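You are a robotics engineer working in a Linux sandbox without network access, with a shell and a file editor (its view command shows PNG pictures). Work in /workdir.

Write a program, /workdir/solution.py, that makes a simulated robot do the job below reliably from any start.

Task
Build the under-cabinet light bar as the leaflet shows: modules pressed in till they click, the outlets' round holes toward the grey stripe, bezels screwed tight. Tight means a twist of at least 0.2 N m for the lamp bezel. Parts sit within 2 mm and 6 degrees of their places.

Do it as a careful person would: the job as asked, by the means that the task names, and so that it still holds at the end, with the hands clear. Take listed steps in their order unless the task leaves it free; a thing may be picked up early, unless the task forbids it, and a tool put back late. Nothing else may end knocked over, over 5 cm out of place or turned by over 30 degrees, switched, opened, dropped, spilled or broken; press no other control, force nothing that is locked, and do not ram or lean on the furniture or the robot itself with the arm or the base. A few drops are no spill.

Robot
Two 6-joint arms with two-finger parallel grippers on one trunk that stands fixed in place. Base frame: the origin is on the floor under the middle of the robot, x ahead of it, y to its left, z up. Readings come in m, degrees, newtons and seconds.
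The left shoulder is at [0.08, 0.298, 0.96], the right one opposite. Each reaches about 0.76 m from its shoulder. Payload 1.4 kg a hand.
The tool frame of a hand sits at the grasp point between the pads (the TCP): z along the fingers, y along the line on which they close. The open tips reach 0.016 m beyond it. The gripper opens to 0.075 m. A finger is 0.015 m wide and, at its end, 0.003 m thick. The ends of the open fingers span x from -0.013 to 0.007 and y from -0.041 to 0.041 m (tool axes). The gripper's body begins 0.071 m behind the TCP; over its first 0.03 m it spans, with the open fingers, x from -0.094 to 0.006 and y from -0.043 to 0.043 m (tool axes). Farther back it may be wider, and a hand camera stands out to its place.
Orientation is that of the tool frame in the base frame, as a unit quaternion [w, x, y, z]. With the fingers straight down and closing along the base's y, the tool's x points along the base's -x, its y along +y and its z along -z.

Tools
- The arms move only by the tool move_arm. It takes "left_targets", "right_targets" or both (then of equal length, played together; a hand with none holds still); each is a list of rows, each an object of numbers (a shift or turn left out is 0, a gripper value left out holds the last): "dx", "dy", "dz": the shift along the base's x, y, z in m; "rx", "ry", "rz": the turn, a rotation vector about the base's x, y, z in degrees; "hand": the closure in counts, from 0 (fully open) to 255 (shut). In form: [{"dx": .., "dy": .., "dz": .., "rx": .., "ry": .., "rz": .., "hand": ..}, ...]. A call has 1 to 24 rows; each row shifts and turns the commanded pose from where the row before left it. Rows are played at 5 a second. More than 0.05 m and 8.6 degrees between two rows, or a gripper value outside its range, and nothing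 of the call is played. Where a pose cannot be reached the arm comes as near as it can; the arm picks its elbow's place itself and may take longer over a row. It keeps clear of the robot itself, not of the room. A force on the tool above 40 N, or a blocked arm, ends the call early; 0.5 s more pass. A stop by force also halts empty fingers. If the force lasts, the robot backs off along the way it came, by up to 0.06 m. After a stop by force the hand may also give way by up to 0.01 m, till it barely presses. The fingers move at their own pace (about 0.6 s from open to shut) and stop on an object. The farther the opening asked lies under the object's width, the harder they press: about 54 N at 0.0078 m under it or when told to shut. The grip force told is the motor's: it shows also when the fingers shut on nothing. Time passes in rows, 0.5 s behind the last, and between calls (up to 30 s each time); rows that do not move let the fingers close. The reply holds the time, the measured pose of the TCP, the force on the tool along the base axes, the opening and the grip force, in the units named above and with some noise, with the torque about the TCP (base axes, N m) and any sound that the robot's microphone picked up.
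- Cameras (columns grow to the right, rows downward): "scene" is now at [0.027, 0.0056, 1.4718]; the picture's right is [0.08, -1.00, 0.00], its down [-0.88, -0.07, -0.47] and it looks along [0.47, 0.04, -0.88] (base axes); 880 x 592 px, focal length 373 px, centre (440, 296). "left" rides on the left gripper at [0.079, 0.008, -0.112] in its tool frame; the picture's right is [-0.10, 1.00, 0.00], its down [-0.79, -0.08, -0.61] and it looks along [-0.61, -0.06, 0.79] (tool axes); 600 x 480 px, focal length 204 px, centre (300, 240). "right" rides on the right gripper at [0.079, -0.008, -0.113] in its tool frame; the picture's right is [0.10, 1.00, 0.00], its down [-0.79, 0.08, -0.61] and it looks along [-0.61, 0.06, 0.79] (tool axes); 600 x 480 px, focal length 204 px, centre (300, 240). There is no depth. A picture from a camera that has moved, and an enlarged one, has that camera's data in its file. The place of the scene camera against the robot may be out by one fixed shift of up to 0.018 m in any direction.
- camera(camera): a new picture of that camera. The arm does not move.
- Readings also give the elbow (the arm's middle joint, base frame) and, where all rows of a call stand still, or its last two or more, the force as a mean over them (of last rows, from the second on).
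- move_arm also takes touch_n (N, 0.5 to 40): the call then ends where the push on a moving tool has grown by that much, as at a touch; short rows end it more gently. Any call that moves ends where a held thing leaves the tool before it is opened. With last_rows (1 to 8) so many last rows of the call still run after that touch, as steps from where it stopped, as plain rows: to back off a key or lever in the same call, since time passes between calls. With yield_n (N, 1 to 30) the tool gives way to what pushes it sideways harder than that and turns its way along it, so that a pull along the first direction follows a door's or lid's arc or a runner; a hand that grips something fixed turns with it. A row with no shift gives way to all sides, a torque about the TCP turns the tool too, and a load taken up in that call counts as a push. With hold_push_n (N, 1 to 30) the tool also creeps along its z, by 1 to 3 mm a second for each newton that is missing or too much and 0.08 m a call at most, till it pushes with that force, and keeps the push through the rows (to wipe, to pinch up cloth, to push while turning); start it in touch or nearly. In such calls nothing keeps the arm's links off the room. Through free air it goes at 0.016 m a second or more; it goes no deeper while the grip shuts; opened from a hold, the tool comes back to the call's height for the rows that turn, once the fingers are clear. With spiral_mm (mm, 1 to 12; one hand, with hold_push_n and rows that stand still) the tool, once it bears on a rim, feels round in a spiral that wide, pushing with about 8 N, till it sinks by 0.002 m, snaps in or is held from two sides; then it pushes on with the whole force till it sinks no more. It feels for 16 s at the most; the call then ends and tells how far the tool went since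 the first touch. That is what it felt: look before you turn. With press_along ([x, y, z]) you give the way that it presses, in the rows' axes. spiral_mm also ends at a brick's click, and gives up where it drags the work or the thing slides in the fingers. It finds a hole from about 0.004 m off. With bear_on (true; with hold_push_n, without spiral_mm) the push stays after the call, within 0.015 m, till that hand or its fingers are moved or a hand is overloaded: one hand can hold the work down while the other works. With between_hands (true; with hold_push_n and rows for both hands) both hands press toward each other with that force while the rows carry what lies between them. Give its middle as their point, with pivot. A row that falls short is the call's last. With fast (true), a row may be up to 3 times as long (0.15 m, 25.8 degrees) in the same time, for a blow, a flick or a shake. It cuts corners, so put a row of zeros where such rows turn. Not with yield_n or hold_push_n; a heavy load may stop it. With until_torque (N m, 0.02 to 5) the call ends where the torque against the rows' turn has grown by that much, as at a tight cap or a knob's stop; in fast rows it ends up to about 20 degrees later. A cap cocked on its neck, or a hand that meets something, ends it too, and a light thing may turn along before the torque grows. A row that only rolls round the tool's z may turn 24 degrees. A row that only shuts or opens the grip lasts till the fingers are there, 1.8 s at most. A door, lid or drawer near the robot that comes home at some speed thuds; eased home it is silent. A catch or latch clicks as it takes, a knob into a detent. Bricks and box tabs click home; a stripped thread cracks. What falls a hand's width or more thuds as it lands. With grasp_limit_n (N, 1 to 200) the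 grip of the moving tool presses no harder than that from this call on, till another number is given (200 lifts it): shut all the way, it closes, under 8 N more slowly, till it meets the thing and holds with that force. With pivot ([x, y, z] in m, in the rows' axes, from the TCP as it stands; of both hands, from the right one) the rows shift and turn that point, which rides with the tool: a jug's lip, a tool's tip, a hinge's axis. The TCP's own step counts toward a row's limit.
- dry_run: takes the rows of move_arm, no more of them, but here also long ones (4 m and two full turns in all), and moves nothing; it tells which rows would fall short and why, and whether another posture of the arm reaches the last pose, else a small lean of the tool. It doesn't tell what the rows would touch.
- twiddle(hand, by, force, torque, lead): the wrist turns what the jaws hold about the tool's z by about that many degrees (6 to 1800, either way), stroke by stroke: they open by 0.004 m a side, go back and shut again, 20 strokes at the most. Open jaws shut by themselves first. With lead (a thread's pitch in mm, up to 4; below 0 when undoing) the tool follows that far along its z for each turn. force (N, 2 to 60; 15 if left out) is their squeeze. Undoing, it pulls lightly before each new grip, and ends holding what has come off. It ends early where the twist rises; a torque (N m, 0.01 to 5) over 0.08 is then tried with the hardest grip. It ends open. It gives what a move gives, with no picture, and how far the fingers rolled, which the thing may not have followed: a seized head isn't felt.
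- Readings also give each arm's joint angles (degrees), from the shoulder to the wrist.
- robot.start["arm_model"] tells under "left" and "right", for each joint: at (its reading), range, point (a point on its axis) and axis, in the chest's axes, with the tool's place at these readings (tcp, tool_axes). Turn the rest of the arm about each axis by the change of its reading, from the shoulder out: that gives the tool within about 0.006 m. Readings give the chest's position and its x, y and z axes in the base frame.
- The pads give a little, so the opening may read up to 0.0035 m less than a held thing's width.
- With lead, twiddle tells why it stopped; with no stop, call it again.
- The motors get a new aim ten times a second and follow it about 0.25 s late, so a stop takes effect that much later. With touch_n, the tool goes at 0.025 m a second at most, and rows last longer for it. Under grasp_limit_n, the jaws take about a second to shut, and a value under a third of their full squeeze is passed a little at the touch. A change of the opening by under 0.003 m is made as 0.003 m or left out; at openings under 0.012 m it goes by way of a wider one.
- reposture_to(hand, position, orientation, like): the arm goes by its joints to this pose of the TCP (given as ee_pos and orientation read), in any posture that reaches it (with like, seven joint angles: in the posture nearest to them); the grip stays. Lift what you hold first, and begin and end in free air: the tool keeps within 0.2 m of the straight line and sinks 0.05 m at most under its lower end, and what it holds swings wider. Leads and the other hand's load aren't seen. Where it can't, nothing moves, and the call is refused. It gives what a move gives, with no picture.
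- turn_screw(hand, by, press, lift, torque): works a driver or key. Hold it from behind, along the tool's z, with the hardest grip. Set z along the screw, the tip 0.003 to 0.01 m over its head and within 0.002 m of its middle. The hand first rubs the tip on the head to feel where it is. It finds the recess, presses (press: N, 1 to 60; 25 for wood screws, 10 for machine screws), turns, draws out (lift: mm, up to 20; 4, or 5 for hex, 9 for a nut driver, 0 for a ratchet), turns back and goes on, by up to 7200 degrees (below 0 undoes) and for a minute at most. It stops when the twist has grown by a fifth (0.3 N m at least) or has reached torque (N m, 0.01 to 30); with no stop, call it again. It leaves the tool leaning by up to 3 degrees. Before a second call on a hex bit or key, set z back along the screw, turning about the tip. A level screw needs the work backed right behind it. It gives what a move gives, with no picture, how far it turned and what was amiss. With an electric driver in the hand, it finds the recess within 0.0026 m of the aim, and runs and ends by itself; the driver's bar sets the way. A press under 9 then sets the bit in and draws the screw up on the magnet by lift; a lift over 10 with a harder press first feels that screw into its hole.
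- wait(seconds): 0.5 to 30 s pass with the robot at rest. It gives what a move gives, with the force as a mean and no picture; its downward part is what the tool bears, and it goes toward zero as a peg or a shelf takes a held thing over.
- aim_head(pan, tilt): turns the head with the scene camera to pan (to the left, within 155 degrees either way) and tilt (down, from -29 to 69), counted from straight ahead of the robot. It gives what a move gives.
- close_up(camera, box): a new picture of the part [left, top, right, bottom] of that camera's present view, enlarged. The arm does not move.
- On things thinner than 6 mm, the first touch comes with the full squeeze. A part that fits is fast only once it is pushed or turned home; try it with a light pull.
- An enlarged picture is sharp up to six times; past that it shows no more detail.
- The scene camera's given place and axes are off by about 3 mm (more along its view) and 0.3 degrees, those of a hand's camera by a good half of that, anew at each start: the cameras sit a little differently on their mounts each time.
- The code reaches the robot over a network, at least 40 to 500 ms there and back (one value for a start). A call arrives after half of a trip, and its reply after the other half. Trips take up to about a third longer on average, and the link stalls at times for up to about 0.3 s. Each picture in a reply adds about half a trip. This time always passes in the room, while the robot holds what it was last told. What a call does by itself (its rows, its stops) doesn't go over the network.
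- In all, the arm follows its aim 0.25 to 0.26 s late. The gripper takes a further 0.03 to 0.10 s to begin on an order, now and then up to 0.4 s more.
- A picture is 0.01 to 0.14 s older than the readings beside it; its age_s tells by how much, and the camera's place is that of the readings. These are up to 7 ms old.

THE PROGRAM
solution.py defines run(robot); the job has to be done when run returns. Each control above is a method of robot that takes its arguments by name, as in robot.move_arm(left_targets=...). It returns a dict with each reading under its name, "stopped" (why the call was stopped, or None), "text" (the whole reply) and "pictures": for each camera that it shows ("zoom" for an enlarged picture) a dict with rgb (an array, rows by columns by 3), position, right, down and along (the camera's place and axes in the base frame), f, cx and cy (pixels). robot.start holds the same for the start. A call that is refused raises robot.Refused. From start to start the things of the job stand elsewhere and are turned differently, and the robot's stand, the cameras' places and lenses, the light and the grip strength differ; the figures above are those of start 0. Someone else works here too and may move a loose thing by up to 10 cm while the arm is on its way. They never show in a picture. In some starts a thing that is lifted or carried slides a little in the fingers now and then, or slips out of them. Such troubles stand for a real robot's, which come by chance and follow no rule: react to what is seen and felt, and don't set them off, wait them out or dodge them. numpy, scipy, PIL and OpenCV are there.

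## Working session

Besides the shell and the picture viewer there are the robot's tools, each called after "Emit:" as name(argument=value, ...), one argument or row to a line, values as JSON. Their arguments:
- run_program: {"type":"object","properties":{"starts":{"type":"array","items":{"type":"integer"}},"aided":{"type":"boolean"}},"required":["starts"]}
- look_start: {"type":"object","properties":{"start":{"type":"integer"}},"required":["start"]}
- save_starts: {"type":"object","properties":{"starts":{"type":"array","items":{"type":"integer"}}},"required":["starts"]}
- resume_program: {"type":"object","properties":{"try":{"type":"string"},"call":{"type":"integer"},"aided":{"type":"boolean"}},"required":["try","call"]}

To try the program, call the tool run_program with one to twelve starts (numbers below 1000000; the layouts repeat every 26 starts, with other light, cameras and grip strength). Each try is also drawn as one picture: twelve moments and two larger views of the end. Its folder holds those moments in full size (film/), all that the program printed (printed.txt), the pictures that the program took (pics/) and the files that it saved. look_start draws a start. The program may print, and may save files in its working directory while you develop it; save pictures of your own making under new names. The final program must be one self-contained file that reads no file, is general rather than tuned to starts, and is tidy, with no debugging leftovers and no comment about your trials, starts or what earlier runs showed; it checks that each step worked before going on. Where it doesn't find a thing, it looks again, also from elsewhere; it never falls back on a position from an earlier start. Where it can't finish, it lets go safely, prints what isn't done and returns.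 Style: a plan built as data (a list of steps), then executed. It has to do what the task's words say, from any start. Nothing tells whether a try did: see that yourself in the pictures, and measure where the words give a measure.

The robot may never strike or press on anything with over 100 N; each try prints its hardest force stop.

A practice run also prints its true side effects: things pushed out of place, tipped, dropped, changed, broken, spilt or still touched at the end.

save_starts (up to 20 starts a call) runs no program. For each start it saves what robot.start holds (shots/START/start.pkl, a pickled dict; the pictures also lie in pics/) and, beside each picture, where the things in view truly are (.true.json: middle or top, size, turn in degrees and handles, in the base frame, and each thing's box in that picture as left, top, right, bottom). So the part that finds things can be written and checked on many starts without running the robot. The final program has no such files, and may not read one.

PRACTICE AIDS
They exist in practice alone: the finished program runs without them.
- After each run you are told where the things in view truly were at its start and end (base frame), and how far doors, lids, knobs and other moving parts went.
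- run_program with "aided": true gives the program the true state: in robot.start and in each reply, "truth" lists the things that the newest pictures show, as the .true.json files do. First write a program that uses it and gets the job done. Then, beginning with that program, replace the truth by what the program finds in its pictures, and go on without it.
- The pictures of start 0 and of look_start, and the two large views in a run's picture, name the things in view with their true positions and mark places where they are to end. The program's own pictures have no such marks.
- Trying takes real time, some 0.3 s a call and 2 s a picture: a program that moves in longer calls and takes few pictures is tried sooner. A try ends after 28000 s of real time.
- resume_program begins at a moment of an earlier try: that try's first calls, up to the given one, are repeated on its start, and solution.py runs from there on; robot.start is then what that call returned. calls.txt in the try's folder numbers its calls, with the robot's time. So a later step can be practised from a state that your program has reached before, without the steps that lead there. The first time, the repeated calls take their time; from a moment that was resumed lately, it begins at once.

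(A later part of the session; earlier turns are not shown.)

```bash
cd /workdir; cat src/c_*.py src/d_*.py
```

```text
# ---------------------------------------------------------------- pictures

View = collections.namedtuple("View", "camera hand")


class Picture:
    """One camera picture with the camera's place as the robot reads it."""

    def __init__(self, camera, data):
        self.camera = camera
        self.rgb = np.asarray(data["rgb"])
        self.f, self.centre = float(data["f"]), np.array([data["cx"], data["cy"]], float)
        u, _, vt = np.linalg.svd(np.array([data["right"], data["down"], data["along"]], float).T)
        self.read = frame(data["position"], u @ vt)
        self.image = cv2.GaussianBlur(self.rgb.astype(np.float32), (0, 0), 0.8)
        self.size = np.array(self.rgb.shape[1::-1])
        self.hand = None
        self._field = None

    def project(self, points):
        return self.centre + self.f * points[..., :2] / np.maximum(points[..., 2:], 1e-3)

    def inside(self, points, border=3):
        uv = self.project(points)
        return (points[..., 2] > 0.03) & ((uv > border) & (uv < self.size - border)).all(-1)

    def sample(self, uv, image=None):
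        maps = (uv - 0.5).astype(np.float32).reshape(-1, uv.shape[-2], 2)
        values = cv2.remap(self.image if image is None else image, maps, None, cv2.INTER_LINEAR,
                           borderMode=cv2.BORDER_REPLICATE)
        return values.reshape(*uv.shape[:-1], -1)

    def normals(self, points, tangents):
        along = unit(self.project(points + 1e-4 * tangents) - self.project(points))
        return np.c_[along[:, 1], -along[:, 0]]

    def field(self):
        """Edge direction (as a doubled angle) and brightness slope, both scaled to at most one."""
        if self._field is None:
            self._field = edge_field(self.image)
        return self._field

    def trace(self, points, normals, polarity, reach):
        """Pixel offsets along the normals to the likeliest edges, and those edges' strength."""
        steps = np.arange(-math.ceil(reach) - 2, math.ceil(reach) + 2.1, 0.5)
        lines = self.project(points)[:, None] + steps[:, None] * normals[:, None]
        across = normals[:, None, ::-1] * (1, -1)
        profile = sum(self.sample(lines + k * across) for k in (-1.2, 0, 1.2)) / 3
        slope = profile[:, 3:] - profile[:, :-3]
        size = np.sqrt((slope ** 2).mean(2))
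        size = np.where(slope.sum(2) * polarity[:, None] < 0, 0.1 * size, size)
        steps = steps[:-3] + 0.75
        strength = size / (size + 3 + 0.03 * profile[:, 1:-2].mean(2))
        peak = (size[:, 1:-1] >= size[:, :-2]) & (size[:, 1:-1] > size[:, 2:])
        score = peak * (strength ** 2 * size ** 0.25 * np.exp(-0.5 * (steps / reach) ** 2))[:, 1:-1]
        rows, best = np.arange(len(points)), score.argmax(1) + 1
        a, b, c = size[rows, best - 1], size[rows, best], size[rows, best + 1]
        offset = steps[best] + 0.25 * np.clip((a - c) / np.minimum(a - 2 * b + c, -1e-6), -1, 1)
        brighter = slope[rows, best].mean(1) / (profile[rows, best + 1].mean(1) + 10)
        return offset + 0.45 * np.tanh(2 * brighter), strength[rows, best] * peak[rows, best - 1]


def edge_field(image, blur=1.0):
    image = cv2.GaussianBlur(image, (0, 0), 0.7)
    gx, gy = cv2.Sobel(image, cv2.CV_32F, 1, 0) / 8, cv2.Sobel(image, cv2.CV_32F, 0, 1) / 8
    xx, yy, xy = (gx * gx).mean(2), (gy * gy).mean(2), (gx * gy).mean(2)
    power = xx + yy + (1.5 + 0.02 * image.mean(2)) ** 2
    field = np.dstack([(xx - yy) / power, 2 * xy / power, gx.mean(2) / np.sqrt(power), gy.mean(2) / np.sqrt(power)])
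    return cv2.GaussianBlur(field, (0, 0), blur)


def edge_code(normals, polarity):
    """What edge_field holds on an ideal edge."""
    x, y, signed = normals[:, 0], normals[:, 1], abs(polarity)
    return np.c_[(x * x - y * y) * (1 - signed), 2 * x * y * (1 - signed), x * polarity, y * polarity]


def visible_edges(picture, shape, pose, blockers=()):
    """A shape's edges in camera axes; pose and the blockers' poses are in camera axes too."""
    edges = shape.edges(inverse(pose)[:3, 3])
    edges[:, :3], edges[:, 3:6] = apply(pose, edges[:, :3]), edges[:, 3:6] @ pose[:3, :3].T
    edges = edges[picture.inside(edges[:, :3])]
    for other, place, margin in blockers:
        back = inverse(place)
        edges = edges[~other.hides(apply(back, edges[:, :3]), back[:3, 3], margin)]
    return edges


def shift_scores(picture, edges, shifts):
    """How well the edges lie on the picture's edges after each of the shifts (camera axes)."""
    edges = edges[::max(1, len(edges) // 150)]
    code = edge_code(picture.normals(edges[:, :3], edges[:, 3:6]), edges[:, 6]) * edges[:, 7:]
    points = edges[None, :, :3] + shifts[:, None]
    values = picture.sample(picture.project(points), picture.field()) * picture.inside(points)[..., None]
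    return np.einsum("snk,nk->s", values, code) / edges[:, 7].sum()


def peaks(scores, count, width=3):
    """Indices of the highest local maxima of an array."""
    found = np.argwhere(scores == ndimage.maximum_filter(scores, width, mode="nearest"))
    return found[np.argsort(-scores[tuple(found.T)])[:count]]
# ---------------------------------------------------------------- where things truly are

ARM_STATE = {"left": 0, "right": 21}
SCENE_STATE, BAR_STATE, PART_STATE = slice(42, 48), slice(48, 51), slice(51, 57)
BACKLASH = 0.13
JOINT_SCATTER = 0.17
REACHES = ((2, 1.2, 0.7, 0.5), (6, 4, 3, 2, 1.2, 0.7, 0.5))


def twist(values):
    return frame(values[:3] * MM, rot(values[3:] * DEG))


def fading(side):
    return slice(ARM_STATE[side] + 15, ARM_STATE[side] + 21)


class Tracker:
    """A Kalman filter over the arms' errors, the cameras' mounts, the bar and one part (mm, degrees).

    Each arm has six joint offsets, three sags, six mount errors and six offsets that fade as it moves.
    """

    def __init__(self):
        self.mounts = {}
        self.shape, self.holder, self.nominal = None, None, np.eye(4)
        self.built = BAR
        self.reset()

    def reset(self):
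        arm_mean = np.r_[np.zeros(6), 0.4, 0.15, 2.0, np.zeros(12)]
        arm_spread = np.r_[[2.0] * 6, 0.4, 0.4, 1.5, [1.8] * 3, [0.17] * 3, [JOINT_SCATTER] * 6]
        self.state = np.r_[arm_mean, arm_mean, np.zeros(15)]
        self.cov = np.diag(np.r_[arm_spread, arm_spread, [10] * 3, [0.3] * 3, 30, 30, 5, np.zeros(6)] ** 2)

    def offsets(self, side, q, lag, state=None):
        own = (self.state if state is None else state)[ARM_STATE[side]:]
        a, b, c = np.sin(np.cumsum(q[1:4]) * DEG)
        wrist = 0.12 * c
        elbow = wrist + 0.48 * b
        sag = np.r_[0, own[6:9] * (elbow + 0.77 * a, elbow, wrist), 0, 0]
        return own[:6] + sag + own[15:21] - BACKLASH * lag

    def tool(self, side, q, lag, state=None):
        return forward(side, q + self.offsets(side, q, lag, state))

    def camera(self, picture, state=None):
        state = self.state if state is None else state
        if picture.hand is None:
            return picture.read @ twist(state[SCENE_STATE])
        side, (q, lag, _) = picture.camera, picture.hand
        return self.tool(side, q, lag, state) @ self.mount(side, state)

    def mount(self, side, state):
        return self.mounts[side] @ twist(state[ARM_STATE[side] + 9:ARM_STATE[side] + 15])

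    def bar(self, state=None):
        x, y, yaw = (self.state if state is None else state)[BAR_STATE]
        return upright(x * MM, y * MM, BAR_Z, yaw)

    def part(self, state=None):
        """The followed part's pose: in the frame of the hand or the bar that holds it, else in the base frame."""
        return self.nominal @ twist((self.state if state is None else state)[PART_STATE])

    def follow(self, shape, pose, spread, holder=None):
        self.shape, self.holder, self.nominal = shape, holder, pose
        self.state[PART_STATE] = 0
        self.cov[PART_STATE], self.cov[:, PART_STATE] = 0, 0
        self.loosen(PART_STATE, spread)

    def twin(self):
        other = copy.copy(self)
        other.state, other.cov = self.state.copy(), self.cov.copy()
        return other

    def place_bar(self, x, y, yaw, spread):
        self.state[BAR_STATE] = x / MM, y / MM, yaw
        self.cov[BAR_STATE], self.cov[:, BAR_STATE] = 0, 0
        self.loosen(BAR_STATE, spread)

    def forget(self):
        self.follow(None, np.eye(4), np.zeros(6))

    def loosen(self, where, spread):
        self.cov[where, where] += np.diag(np.array(spread, float) ** 2)

    def arm_moved(self, side, travel):
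        keep = np.ones(len(self.state))
        where = fading(side)
        keep[where] = np.exp(-(travel + min(3, 10 * travel.max())) / 20)
        self.state *= keep
        self.cov *= np.outer(keep, keep)
        self.loosen(where, JOINT_SCATTER * np.sqrt(1 - keep[where] ** 2))

    def seen(self, picture, what, state=None):
        """Pose of the bar, the part or the hand in the camera's axes."""
        state = self.state if state is None else state
        if what == "hand":
            return inverse(self.mount(picture.camera, state))
        if what == "part" and self.holder in SIDES:
            return inverse(self.mount(self.holder, state)) @ self.part(state)
        pose = inverse(self.camera(picture, state))
        if what == "bar" or self.holder == "bar":
            pose = pose @ self.bar(state)
        return pose if what == "bar" else pose @ self.part(state)

    def _slopes(self, picture, what):
        """How the pose in the camera's axes twists with each entry of the state."""
        back = inverse(self.seen(picture, what))
        slopes = np.zeros((6, len(self.state)))
        start = ARM_STATE.get(picture.camera)
        own = np.r_[SCENE_STATE] if start is None else np.arange(start, start + 21)
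        for k in np.r_[own, BAR_STATE, PART_STATE]:
            state = self.state.copy()
            state[k] += 0.01
            change = self.seen(picture, what, state) @ back
            slopes[:, k] = np.r_[change[:3, 3], rotvec(change[:3, :3])] / 0.01
        return slopes

    def edges(self, picture, what):
        bar, blockers = self.seen(picture, "bar"), []
        if picture.hand is not None:
            blockers.append((hand_shape(picture.hand[2]), self.seen(picture, "hand"), 1.2 * MM))
        if what == "part":
            blockers.append((self.built, bar, -0.5 * MM))
            return visible_edges(picture, self.shape, self.seen(picture, "part"), blockers)
        if self.shape is not None and self.holder in (None, "bar", picture.camera):
            blockers.append((self.shape, self.seen(picture, "part"), 1.5 * MM))
        return visible_edges(picture, self.built, bar, blockers)

    def _guesses(self, picture, what, span, rolls, count):
        """States for the best of a grid of shifts across the view, and of rolls about it."""
        edges = self.edges(picture, what)
        if len(edges) < 12:
            return []
        ray = unit(np.median(edges[:, :3], axis=0))
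        middle = ray * np.median(np.linalg.norm(edges[:, :3], axis=1))
        a = unit(np.cross(ray, (0, 1, 0)))
        b = np.cross(ray, a)
        steps = np.linspace(-span, span, 2 * min(25, int(span * picture.f / middle[2] / 1.5) + 1) + 1)
        shifts = (steps[:, None, None] * a + steps[:, None] * b).reshape(-1, 3)
        scores = []
        for roll in rolls:
            rolled, spin = edges.copy(), rot(ray * roll * DEG)
            rolled[:, :3], rolled[:, 3:6] = edges[:, :3] @ spin.T, edges[:, 3:6] @ spin.T
            scores.append(shift_scores(picture, rolled, shifts).reshape(len(steps), -1))
        rows = [np.r_[a, np.cross(middle, a)], np.r_[b, np.cross(middle, b)], np.r_[0, 0, 0, ray]]
        used = 3 if len(rolls) > 1 else 2
        slopes = np.array(rows[:used]) @ self._slopes(picture, what)
        noise = np.diag(np.array([0.1 * MM, 0.1 * MM, 0.5 * DEG])[:used] ** 2)
        gain = self.cov @ slopes.T @ np.linalg.inv(slopes @ self.cov @ slopes.T + noise)
        return [self.state + gain @ np.array([steps[i], steps[j], rolls[k] * DEG])[:used]
                for k, i, j in peaks(np.array(scores), count)]

    def _measure(self, picture, what, reach, slopes):
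        edges = self.edges(picture, what)
        if len(edges) < 12:
            return None
        points = edges[:, :3]
        normals = picture.normals(points, edges[:, 3:6])
        scale = picture.f / points[:, 2]
        reach = max(1.2, reach * MM * float(np.median(scale)))
        offset, strength = picture.trace(points, normals, edges[:, 6], reach)
        push = np.c_[normals, -(normals * points[:, :2]).sum(1) / points[:, 2]] * scale[:, None]
        noise = np.hypot(0.3, 0.1 * MM * scale)
        return (np.c_[push, np.cross(points, push)] @ slopes, offset, strength, edges[:, 7], noise, reach)

    def _refine(self, pictures, what, start, reaches):
        """Draws the state onto the pictures' edges. Returns the covariance and the share of edges found."""
        slopes, identity = None, np.eye(len(start))
        for reach in reaches:
            if slopes is None or reach > 1.5:
                slopes = [self._slopes(picture, what) for picture in pictures]
            found = [self._measure(picture, what, reach, slope) for picture, slope in zip(pictures, slopes)]
            found = [measured for measured in found if measured]
            step = np.zeros(len(start))
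            for _ in range(4):
                normal, pull = 0 * identity, 0 * step
                for rows, offset, strength, weight, noise, pixels in found:
                    miss = (offset - rows @ step) / np.maximum(1.5 * noise, 0.4 * pixels)
                    weights = weight * strength ** 2 / (1 + miss ** 2) ** 2 / noise ** 2 / (1 + weight.sum() / 60)
                    normal += rows.T @ (rows * weights[:, None])
                    pull += rows.T @ (weights * offset)
                cov = np.linalg.solve(identity + self.cov @ normal, self.cov)
                step = start - self.state + cov @ (pull - normal @ (start - self.state))
            self.state = self.state + step
        hits = sum(weight @ ((abs(offset - rows @ step) < 2.2 * noise) & (strength > 0.35))
                   for rows, offset, strength, weight, noise, _ in found)
        return (cov + cov.T) / 2, hits / (8 + sum(measured[3].sum() for measured in found))

    def _best_fit(self, pictures, what, span, rolls):
        start = self.state
        guesses = self._guesses(pictures[0], what, span * MM, rolls, 3) if span else []
        best = (0.0, start, self.cov)
        order = REACHES[::-1] if what == "bar" and len(rolls) > 1 else REACHES
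        for reaches, guess in itertools.product(order, guesses[:1] + [start] + guesses[1:]):
            if best[0] > (0.75 if reaches is order[0] else 0.65):
                break
            self.state = guess
            cov, share = self._refine(pictures, what, start, reaches)
            if share > best[0]:
                best = (share, self.state, cov)
        return best

    def fit(self, pictures, what, span=0, rolls=(0,), least=0.5):
        """Fits the bar or the part, first sought up to span (mm) from where it is expected.

        Returns the share of its edges that were found; under the least share nothing is changed.
        """
        share, state, cov = self.twin()._best_fit(pictures, what, span, rolls)
        if 0 < share < least and pictures[0].hand is not None:
            looser = self.twin()
            looser.loosen(fading(pictures[0].camera), [2 * JOINT_SCATTER] * 6)
            share, state, cov = looser._best_fit(pictures, what, span, rolls)
        if share >= least:
            self.state, self.cov = state, cov
        return share
```

```bash
cd /workdir; cat src/e_*.py src/f_*.py
```

```text
# ---------------------------------------------------------------- arms

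FRICTION = np.array([0.36, 1.4, 0.7, 0.68, 0.66, 0.58])
STIFFNESS = np.array([80, 80, 80, 10, 10, 10]) * DEG
PARK_JOINTS = {"left": np.array([55.0, 10, 90, 75, 0, 0]), "right": np.array([-55.0, 10, 90, 75, 0, 0])}
LEAST_BEND = 18.0
OPEN = 75 * MM
DOWN = np.array([0, 0, -1.0])


class Trouble(Exception):
    """Something didn't go as it should."""


def read_pose(reply, side):
    w, x, y, z = reply[side + "_orientation"]
    return frame(reply[side + "_ee_pos"], Rotation.from_quat([x, y, z, w]).as_matrix())


def counts(gap):
    return float(np.clip(255 * (1 - gap / OPEN), 0, 255))


class Arm:
    """Moves one arm to true poses, leading each joint by its friction."""

    def __init__(self, robot, tracker, side):
        self.robot, self.tracker, self.side = robot, tracker, side
        self.q = joints(side, read_pose(robot.start, side))
        self.aim, self.lag = self.q.copy(), np.zeros(6)
        self.friction = FRICTION.copy()
        self.doubt = np.array([np.diag([0.5, (0.3 * friction) ** 2]) for friction in FRICTION])
        self.reply, self.gap, self.clicked = robot.start, robot.start[side + "_finger_gap"], False
        model, eye = robot.start["arm_model"][side], Picture(side, robot.start["pictures"][side])
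        chest = frame(robot.start["chest position"], np.array(robot.start["chest axes"]).T)
        u, _, vt = np.linalg.svd(np.array(model["tool_axes"]).T)
        tracker.mounts[side] = inverse(chest @ frame(model["tcp"], u @ vt)) @ eye.read

    def pose(self):
        return self.tracker.tool(self.side, self.q, self.lag)

    def view(self):
        """A stand-in for a picture taken now, to tell where things would show."""
        return View(self.side, (self.q, self.lag, self.gap))

    def wanted(self, pose):
        """The joint readings at which the tool truly has this pose."""
        true = joints(self.side, pose, LEAST_BEND)
        return true - self.tracker.offsets(self.side, true, self.lag)

    def note(self, reply):
        q = joints(self.side, read_pose(reply, self.side))
        self.tracker.arm_moved(self.side, np.maximum(abs(q - self.q) - 0.1, 0))
        self.q, self.reply, self.gap = q, reply, reply[self.side + "_finger_gap"]
        self.clicked |= bool(re.search(r"heard:.*(snap|click)", reply["text"]))
        if reply["stopped"]:
            self.restart()

    def restart(self):
        """After a stop the robot aims at where the tool is."""
        self.aim = self.q.copy()
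        self.doubt[:, 0, 0] += 2

    def line(self, pose, start=None, step=25 * MM):
        """Joint readings along a straight way."""
        start = self.pose() if start is None else start
        shift, spin = pose[:3, 3] - start[:3, 3], rotvec(pose[:3, :3] @ start[:3, :3].T)
        n = max(1, math.ceil(norm(shift) / step), math.ceil(norm(spin) / (5 * DEG)))
        return [self.wanted(frame(start[:3, 3] + shift * k / n, rot(spin * k / n) @ start[:3, :3]))
                for k in range(1, n + 1)]

    def sweep(self, goal, start=None, pace=1.0):
        """Joint readings along a way on which all joints turn evenly."""
        start = self.q if start is None else start
        n = 1
        while True:
            path = [start + (goal - start) * k / n for k in range(n + 1)]
            longest = max(self._steps(a, b) for a, b in zip(path, path[1:])) / pace
            if longest <= 1:
                return path[1:]
            n = math.ceil(n * longest)

    def _steps(self, a, b):
        distance, angle = apart(forward(self.side, a), forward(self.side, b))
        return max(distance / 0.045, angle / 8)

    def strain(self, q, point, force):
        """How far the soft joints' aim must lie beyond them for a point of the tool to push so."""
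        return jacobian(self.side, q, point)[:3].T @ force / STIFFNESS

    def rows(self, path, point=(0, 0, 0), force=(0, 0, 0)):
        """Rows for a way of joint readings; the commanded pose is taken to follow them."""
        rows, last = [], self.q
        for q in path:
            moving = np.clip(abs(q - last) / 0.15, 0, 1)
            self.lag = self.lag + moving * (np.sign(q - last) - self.lag)
            rows += self.rows_to(q + self.lag * self.friction + (self.strain(q, point, force) if any(force) else 0))
            last = q
        return rows

    def rows_to(self, aim):
        rows = []
        for q in self.sweep(aim, self.aim):
            a, b = forward(self.side, self.aim), forward(self.side, q)
            values = np.r_[b[:3, 3] - a[:3, 3], rotvec(b[:3, :3] @ a[:3, :3].T) / DEG]
            rows.append(dict(zip(("dx", "dy", "dz", "rx", "ry", "rz"), map(float, values))))
            self.aim = q.copy()
        return rows

    def play(self, rows, may_stop=False, **options):
        """Plays rows and tells whether all of them ran."""
        for first in range(0, len(rows), 24):
            self.note(self.robot.move_arm(**{self.side + "_targets": rows[first:first + 24]}, **options))
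            if self.reply["stopped"] and may_stop:
                return False
            if self.reply["stopped"]:
                raise Trouble(f"the {self.side} arm was stopped: {self.reply['stopped']}")
        return True

    def follow(self, path, rest=3):
        """Goes a way through free air."""
        start = self.q
        before = (self.q, self.aim, self.lag)  #D
        self.play(self.rows(path) + [{}] * rest)
        moves(self, before, path, rest)  #D
        if rest > 1:
            self.learn(start, path[-1])

    def learn(self, start, goal):
        """Where the joints came to rest tells of their true aim and their friction."""
        error = self.q - goal
        if apart(forward(self.side, self.q), forward(self.side, goal))[0] > 0.03:
            self.restart()
            raise Trouble(f"the {self.side} arm didn't get where it was sent")
        self.doubt[:, 0, 0] += 0.02 + np.minimum(abs(self.q - start) / 120, 0.4)
        self.doubt[:, 1, 1] += (0.03 * FRICTION) ** 2
        sliding = ((self.q - start) * self.lag > 0.3) | (error * self.lag < -0.15)
        for k in np.flatnonzero(sliding & (abs(self.lag) > 0.9)):
            slope = np.array([1, -self.lag[k]])
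            gain = self.doubt[k] @ slope / (slope @ self.doubt[k] @ slope + 0.1)
            self.doubt[k] -= np.outer(gain, slope @ self.doubt[k])
            self.aim[k], self.friction[k] = (self.aim[k], self.friction[k]) + gain * np.clip(error[k], -2, 2)
        self.friction = np.clip(self.friction, 0.3 * FRICTION, 2 * FRICTION)

    def go(self, pose, step=25 * MM, rest=3):
        self.follow(self.line(pose, step=step), rest)

    def rise(self, height, step=10 * MM):
        self.go(raised(self.pose(), height), step, rest=2)

    def bear(self, keys, point, rest=1, **options):
        """Goes through pairs of a pose and the force with which a point of the tool is to push there."""
        rows = []
        self.lag[1] = 1
        for pose, force in keys:
            q = self.wanted(pose)
            rows += self.rows_to(q + self.lag * self.friction * (1, 1, 1, 0, 0, 0) + self.strain(q, point, force))
        return self.play(rows + [{}] * rest, **options)

    def firm_push(self, pose, point, force):
        """The straightest push with this downward force that the soft joints can give, if there is one."""
        q, away = self.wanted(pose), outward(self.side, pose)
        for slant in np.arange(0, 0.46, 0.05):
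            push = force * (DOWN + slant * away)
            distance, angle = apart(forward(self.side, q), forward(self.side, q + self.strain(q, point, push)))
            if distance < 0.122 and angle < 18:
                return push
        return None

    def relax(self):
        """Stops pushing, and stays."""
        self.play(self.rows_to(self.q + np.clip(self.aim - self.q, -0.5 * self.friction, 0.5 * self.friction)) + [{}])

    def spread(self, gap):
        if abs(gap - self.gap) > 1.5 * MM:
            self.play([{"hand": counts(gap)}])

    def shut(self, force):
        self.play([{"hand": 255}, {}], grasp_limit_n=force)

    def picture(self, around=None, radius=None):
        """The hand camera's whole view, or an enlarged one round a point in the camera's axes."""
        if around is None:
            data = self.robot.camera(camera=self.side)["pictures"][self.side]
        else:
            whole = self.robot.start["pictures"][self.side]
            size = np.array(np.shape(whole["rgb"])[1::-1])
            middle = np.array([whole["cx"], whole["cy"]]) + whole["f"] * around[:2] / around[2]
            half = size / size[1] * np.clip(whole["f"] * radius / around[2], size[1] / 12, size[1] / 2.2)
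            middle = np.clip(middle, half + 0.01, size - half - 0.01)
            data = enlarge(self.robot, self.side, middle - half, middle + half)
        picture = Picture(self.side, data)
        q = joints(self.side, picture.read @ inverse(self.tracker.mounts[self.side]))
        picture.hand = (q, self.lag.copy(), self.gap)
        return picture


def enlarge(robot, camera, low, high):
    return robot.close_up(camera=camera, box=[float(v) for v in (*low, *high)])["pictures"]["zoom"]


def move_both(left, right, left_path, right_path):
    starts = left.q, right.q
    rows = [left.rows(left_path), right.rows(right_path)]
    count = max(map(len, rows)) + 3
    rows = [own + [{}] * (count - len(own)) for own in rows]
    for first in range(0, count, 24):
        reply = left.robot.move_arm(left_targets=rows[0][first:first + 24], right_targets=rows[1][first:first + 24])
        left.note(reply)
        right.note(reply)
        if reply["stopped"]:
            raise Trouble(f"the arms were stopped: {reply['stopped']}")
    left.learn(starts[0], left_path[-1])
    right.learn(starts[1], right_path[-1])
# ---------------------------------------------------------------- the table seen from the head

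AREA_X, AREA_Y = (0.16, 0.86), (-0.60, 0.60)
MAP_SCALE = 1400
OUTLINES = [("lens", 10.05, 180, ("lamp", "reflector", "lens")), ("bezel", 39, 180, ("bezel",)),
            ("outlet", 32.05, 7.5, ("outlet",)), ("cover", 29.9, 5, ("cover",))]
LEAST_MATCH = {"lamp": 0.55, "reflector": 0.38, "lens": 0.65, "bezel": 0.47, "outlet": 0.42, "cover": 0.45}
HALF_TURN = upright(0, 0, 0, 180)


class Part:
    """A loose part. An outlet's or a cover's yaw may be out by a half turn while it is not sure."""

    def __init__(self, kind, pose, facing=1.0):
        self.kind, self.pose, self.belief, self.set_downs = kind, pose, 0.0, 0
        self.weigh(facing)

    @property
    def sure(self):
        return self.belief > 0.3

    @property
    def standing(self):
        return self.pose[2, 3] < TABLE_Z + 1.5 * MM and lean_of(self.pose) < 2

    def weigh(self, facing):
        """Adds what a picture tells of the way it faces. Tells whether the pose stays."""
        belief = self.belief + facing
        self.pose, self.belief = self.pose if belief >= 0 else self.pose @ HALF_TURN, min(abs(belief), 1.5)
        return belief >= 0


def overhead(pictures, camera_pose):
    """The head's pictures joined into one that looks straight down from the same eye."""
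    eye, axes = camera_pose[:3, 3], np.array([[0.0, -1, 0], [-1, 0, 0], [0, 0, -1]])
    f, centre = MAP_SCALE * (eye[2] - TABLE_Z), MAP_SCALE * np.array([AREA_Y[1] - eye[1], AREA_X[1] - eye[0]])
    size = tuple(int(MAP_SCALE * np.ptp(span)) for span in (AREA_Y, AREA_X))
    rgb = np.zeros((size[1], size[0], 3), np.uint8)

    def lens(focal, middle):
        return np.array([[focal, 0, middle[0] - 0.5], [0, focal, middle[1] - 0.5], [0, 0, 1]])

    for picture in pictures:
        warp = lens(picture.f, picture.centre) @ camera_pose[:3, :3].T @ axes @ np.linalg.inv(lens(f, centre))
        cv2.warpPerspective(picture.rgb, warp, size, rgb, cv2.INTER_LINEAR | cv2.WARP_INVERSE_MAP,
                            cv2.BORDER_TRANSPARENT)
    return Picture("map", {"rgb": rgb, "f": f, "cx": centre[0], "cy": centre[1], "position": eye,
                           "right": axes[:, 0], "down": axes[:, 1], "along": axes[:, 2]})


def search_outline(view, samples, height, yaws, count):
    """The best upright poses anywhere on the table for level edges at one height."""
    field = cv2.resize(cv2.GaussianBlur(view.field(), (0, 0), 1.0), None, fx=0.5, fy=0.5,
                       interpolation=cv2.INTER_AREA)
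    eye = view.read[:3, 3]
    scale = view.f / (eye[2] - height) / 2
    scores = []
    for yaw in yaws:
        points, tangents = ((samples[:, k:k + 3] @ turn(2, yaw).T)[:, 1::-1] * -1 for k in (0, 3))
        pixels = np.rint(points * scale).astype(int)
        half = abs(pixels).max(0)
        template = np.zeros((2 * half[1] + 1, 2 * half[0] + 1, 4), np.float32)
        code = edge_code(np.c_[tangents[:, 1], -tangents[:, 0]], samples[:, 9]) / len(samples)
        np.add.at(template, tuple((pixels + half).T[::-1]), code)
        padded = cv2.copyMakeBorder(field, half[1], half[1], half[0], half[0], cv2.BORDER_CONSTANT)
        scores.append(cv2.matchTemplate(padded, template, cv2.TM_CCORR))
    scores = np.array(scores)
    best = scores.max(0)
    found = []
    for row, column in peaks(best, count, 15):
        y, x = eye[1::-1] - (np.array([column, row]) + 0.5 - view.centre / 2) / scale
        found.append((best[row, column], x, y, yaws[scores[:, row, column].argmax()]))
    return found


def find_bar(view, built):
    """Score, place and yaw of the housing."""
    level = built.samples[(abs(built.samples[:, 2]) < 7 * MM) & (built.samples[:, 9] != 0)]
    yaw = search_outline(view, level, BAR_Z, np.arange(-36, 37, 3), 1)[0][3]
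    return search_outline(view, level, BAR_Z, yaw + np.arange(-2, 2.1), 1)[0]


def match_shape(view, shape, x, y, yaws, span, blockers):
    """Score and pose of the best fit of a whole upright shape near a place."""
    back = inverse(view.read)
    steps = np.arange(-span, span + 0.1) * MM
    shifts = np.array([(a, b, 0) for a in steps for b in steps])
    best = (0.0, None)
    for yaw in yaws:
        pose = upright(x, y, TABLE_Z, yaw)
        edges = visible_edges(view, shape, back @ pose, blockers)
        if len(edges) > 40:
            scores = shift_scores(view, edges, shifts @ back[:3, :3].T)
            if scores.max() > best[0]:
                best = (float(scores.max()), shifted(pose, shifts[scores.argmax()]))
    return best


def colours(picture, pose, points):
    """Colours at points (mm) of a thing whose pose is given in the camera's axes."""
    return picture.sample(picture.project(apply(pose, np.array(points, float) * MM))[None])[0]


def ring(radius, z):
    return [(radius * math.cos(a), radius * math.sin(a), z) for a in np.arange(12) * np.pi / 6]


def patch(x, y, z, count=5):
    return list(itertools.product(*(np.linspace(np.min(v), np.max(v), count if np.ptp(v) else 1) for v in (x, y, z))))


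def tint(rgb, table):
    """Brightness, warmth and greenness of colours against the table's."""
    red, green, blue = np.moveaxis(np.log(np.asarray(rgb, np.float32) + 4) - np.log(table + 4), -1, 0)
    return (red + green + blue) / 3, red - blue, green - (red + blue) / 2


def colour_fits(kind, shade):
    """Whether a thing's colours, given by shade for points on it, suit this kind."""
    def grey(points, darkest):
        light, warmth, green = np.median(shade(points), 1)
        return light > darkest and warmth < -0.2 and abs(green) < 0.12

    if kind == "bezel":
        return np.median(shade(ring(8, 39))[0]) < np.median(shade(ring(21, 39))[0]) - 0.6
    if kind == "cover":
        return grey(patch((-35, 35), (-3, 3), 30), -0.8)
    if kind == "outlet":
        return grey(patch((-17, 17), (-12, 12), 32, 2) + patch(0, (-14, 14), 32, 2), -1.2)
    z = 18 if kind == "lamp" else 12
    light, _, green = shade(patch((-9, 9), (-9, 9), z, 9))
    yellow = np.percentile(green, 92) - np.percentile(green, 10) > 0.1 and np.median(light) > 0
    even = np.ptp(np.percentile(np.r_[light, shade(ring(14, 11))[0]], (8, 92))) < 0.25 and np.median(light) > 0.1
    if kind == "lamp":
        return yellow and grey(ring(15, 15.6), -0.2)
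    if kind == "lens":
        return even and not yellow and grey(ring(14, 11), 0.1)
    return not even and not yellow and np.median(shade(ring(17.8, 10.9))[1]) < -0.1


def module_kind(shade, eye):
    """Which module it is; eye is the camera's place in the module's axes."""
    if np.median(shade(patch((-9, 9), (-6, 6), 35))[2]) < -0.12:
        return "switch"
    if abs(eye[0]) > abs(eye[1]):
        side = patch(math.copysign(21, eye[0]), (-12, 12), 26.5)
    else:
        side = patch((-15, 15), math.copysign(17.5, eye[1]), 26.5)
    light = np.median(shade(side)[0]) + np.median(shade(patch((-17, 17), (-12, 12), 32, 2))[0])
    return "outlet" if light > 0.48 else "usb"


def facing(kind, picture, pose):
    """Above 0 if an outlet's hole or a cover's slot is where its shape has it, below 0 if opposite."""
    if kind == "outlet":
        ahead, behind = (np.sort(colours(picture, pose, patch((6.5 * s, 10 * s), (-1.5, 1.5), 32)).mean(1))[12]
                         for s in (1, -1))
        return float((behind - ahead) / (max(ahead, behind) + 5))
    if kind == "cover":
        eye = unit(inverse(pose)[:3, 3] - (0, 0, 15 * MM))
        left, middle, right = (np.log(colours(picture, pose, patch(x, math.copysign(7.75, eye[1]), (3, 19))) + 6)
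                               for x in ((-30, -17), (-8, 8), (17, 30)))
        contrast = np.percentile(abs(middle - (left + right) / 2).max(1), 65)
        slot = np.clip((contrast - 0.13) * 10, -1, 1) * np.clip(abs(eye[1]) * 6 - 0.8, 0, 1)
        return float(-np.sign(eye[1]) * slot * (1 if slot > 0 else np.clip(abs(unit(eye[:2])[1]) * 4 - 2.2, 0, 1)))
    return 1.0


def table_colour(view, bar):
    for depth in (-60, 250):
        found = colours(view, inverse(view.read) @ bar, patch((-300, depth), (-BAR_END, BAR_END), -33, 20))
        if found.any(1).mean() > 0.5:
            break
    return np.median(found[found.any(1)], 0)


def find_parts(view, bar):
    """Every upright part on the table, the clearest first."""
    back, table = inverse(view.read), table_colour(view, bar)
    blockers = [(BAR, back @ bar, 1 * MM)]
    found = []
    for outline, height, step, kinds in OUTLINES:
        samples = SHAPES[outline].samples
        top = samples[(abs(samples[:, 2] - height * MM) < 0.2 * MM) & (samples[:, 5] == 0)]
        places = search_outline(view, top, TABLE_Z + height * MM, np.arange(0, 180, step), 30)
        for (score, x, y, yaw), kind in itertools.product(places, kinds):
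            if score < 0.3 or (abs(apply(inverse(bar), (x, y, 0))[:2]) < (45 * MM, (BAR_END + 16) * MM)).all():
                continue
            yaws = [0] if kind in ROUND else yaw + step * np.array([-0.35, 0, 0.35])
            score, pose = match_shape(view, SHAPES[kind], x, y, yaws, 5 if kind == "lamp" else 3, blockers)

            def shade(points):
                return np.array(tint(colours(view, back @ pose, points), table))

            if score > LEAST_MATCH[kind] and colour_fits(kind, shade):
                name = module_kind(shade, inverse(back @ pose)[:3, 3]) if kind == "outlet" else kind
                if name == "usb" and abs(facing("outlet", view, back @ pose)) > 0.5:
                    name = "outlet"
                found.append((score, Part(name, pose, facing(name, view, back @ pose))))
    parts = []
    for _, part in sorted(found, key=lambda entry: -entry[0]):
        if all(norm(part.pose[:2, 3] - other.pose[:2, 3]) > 33 * MM for other in parts):
            parts.append(part)
    return parts


def find_clutter(view, bar, parts):
    """Heights of the coloured things that lie on the table, over the overhead picture's pixels."""
    coloured = abs(tint(cv2.GaussianBlur(view.image, (0, 0), 2), table_colour(view, bar))[2]) > 0.1
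    coloured[:, ndimage.binary_dilation(coloured.mean(0) > 0.5, iterations=8)] = False
    coloured = cv2.morphologyEx(coloured.astype(np.uint8), cv2.MORPH_OPEN, np.ones((5, 5), np.uint8))
    for part in parts:
        corners = view.project(apply(inverse(view.read) @ part.pose, np.vstack(SHAPES[part.kind].hulls)))
        outline = cv2.convexHull(corners.astype(np.int32))
        cv2.fillConvexPoly(coloured, outline, 0)
        cv2.polylines(coloured, [outline], True, 0, 24)
    return coloured * np.float32(0.016)


def find_leaflet(view, bar):
    """The pose of the leaflet's foot: the nearest long straight edge behind the housing."""
    level = LEAFLET.samples[:, 2] == 0
    lines = [line for line in search_outline(view, LEAFLET.samples[level], TABLE_Z, np.arange(-6, 6.1, 0.5), 60)
             if line[1] > bar[0, 3] + 0.1]
    _, x, y, yaw = min((line for line in lines if line[0] > 0.75 * lines[0][0]), key=lambda line: line[1],
                       default=(0, AREA_X[1], 0, 0))
    foot, sides = upright(x, y, TABLE_Z, yaw), LEAFLET.samples[~level]
    seen = inverse(view.read) @ foot
    edges = np.c_[apply(seen, sides[:, :3]), sides[:, 3:6] @ seen[:3, :3].T, sides[:, [9, 11]]]
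    steps = np.arange(-200, 200)[:, None] * MM
    return shifted(foot, steps[shift_scores(view, edges, steps * seen[:3, 1]).argmax()] * foot[:3, 1])
```

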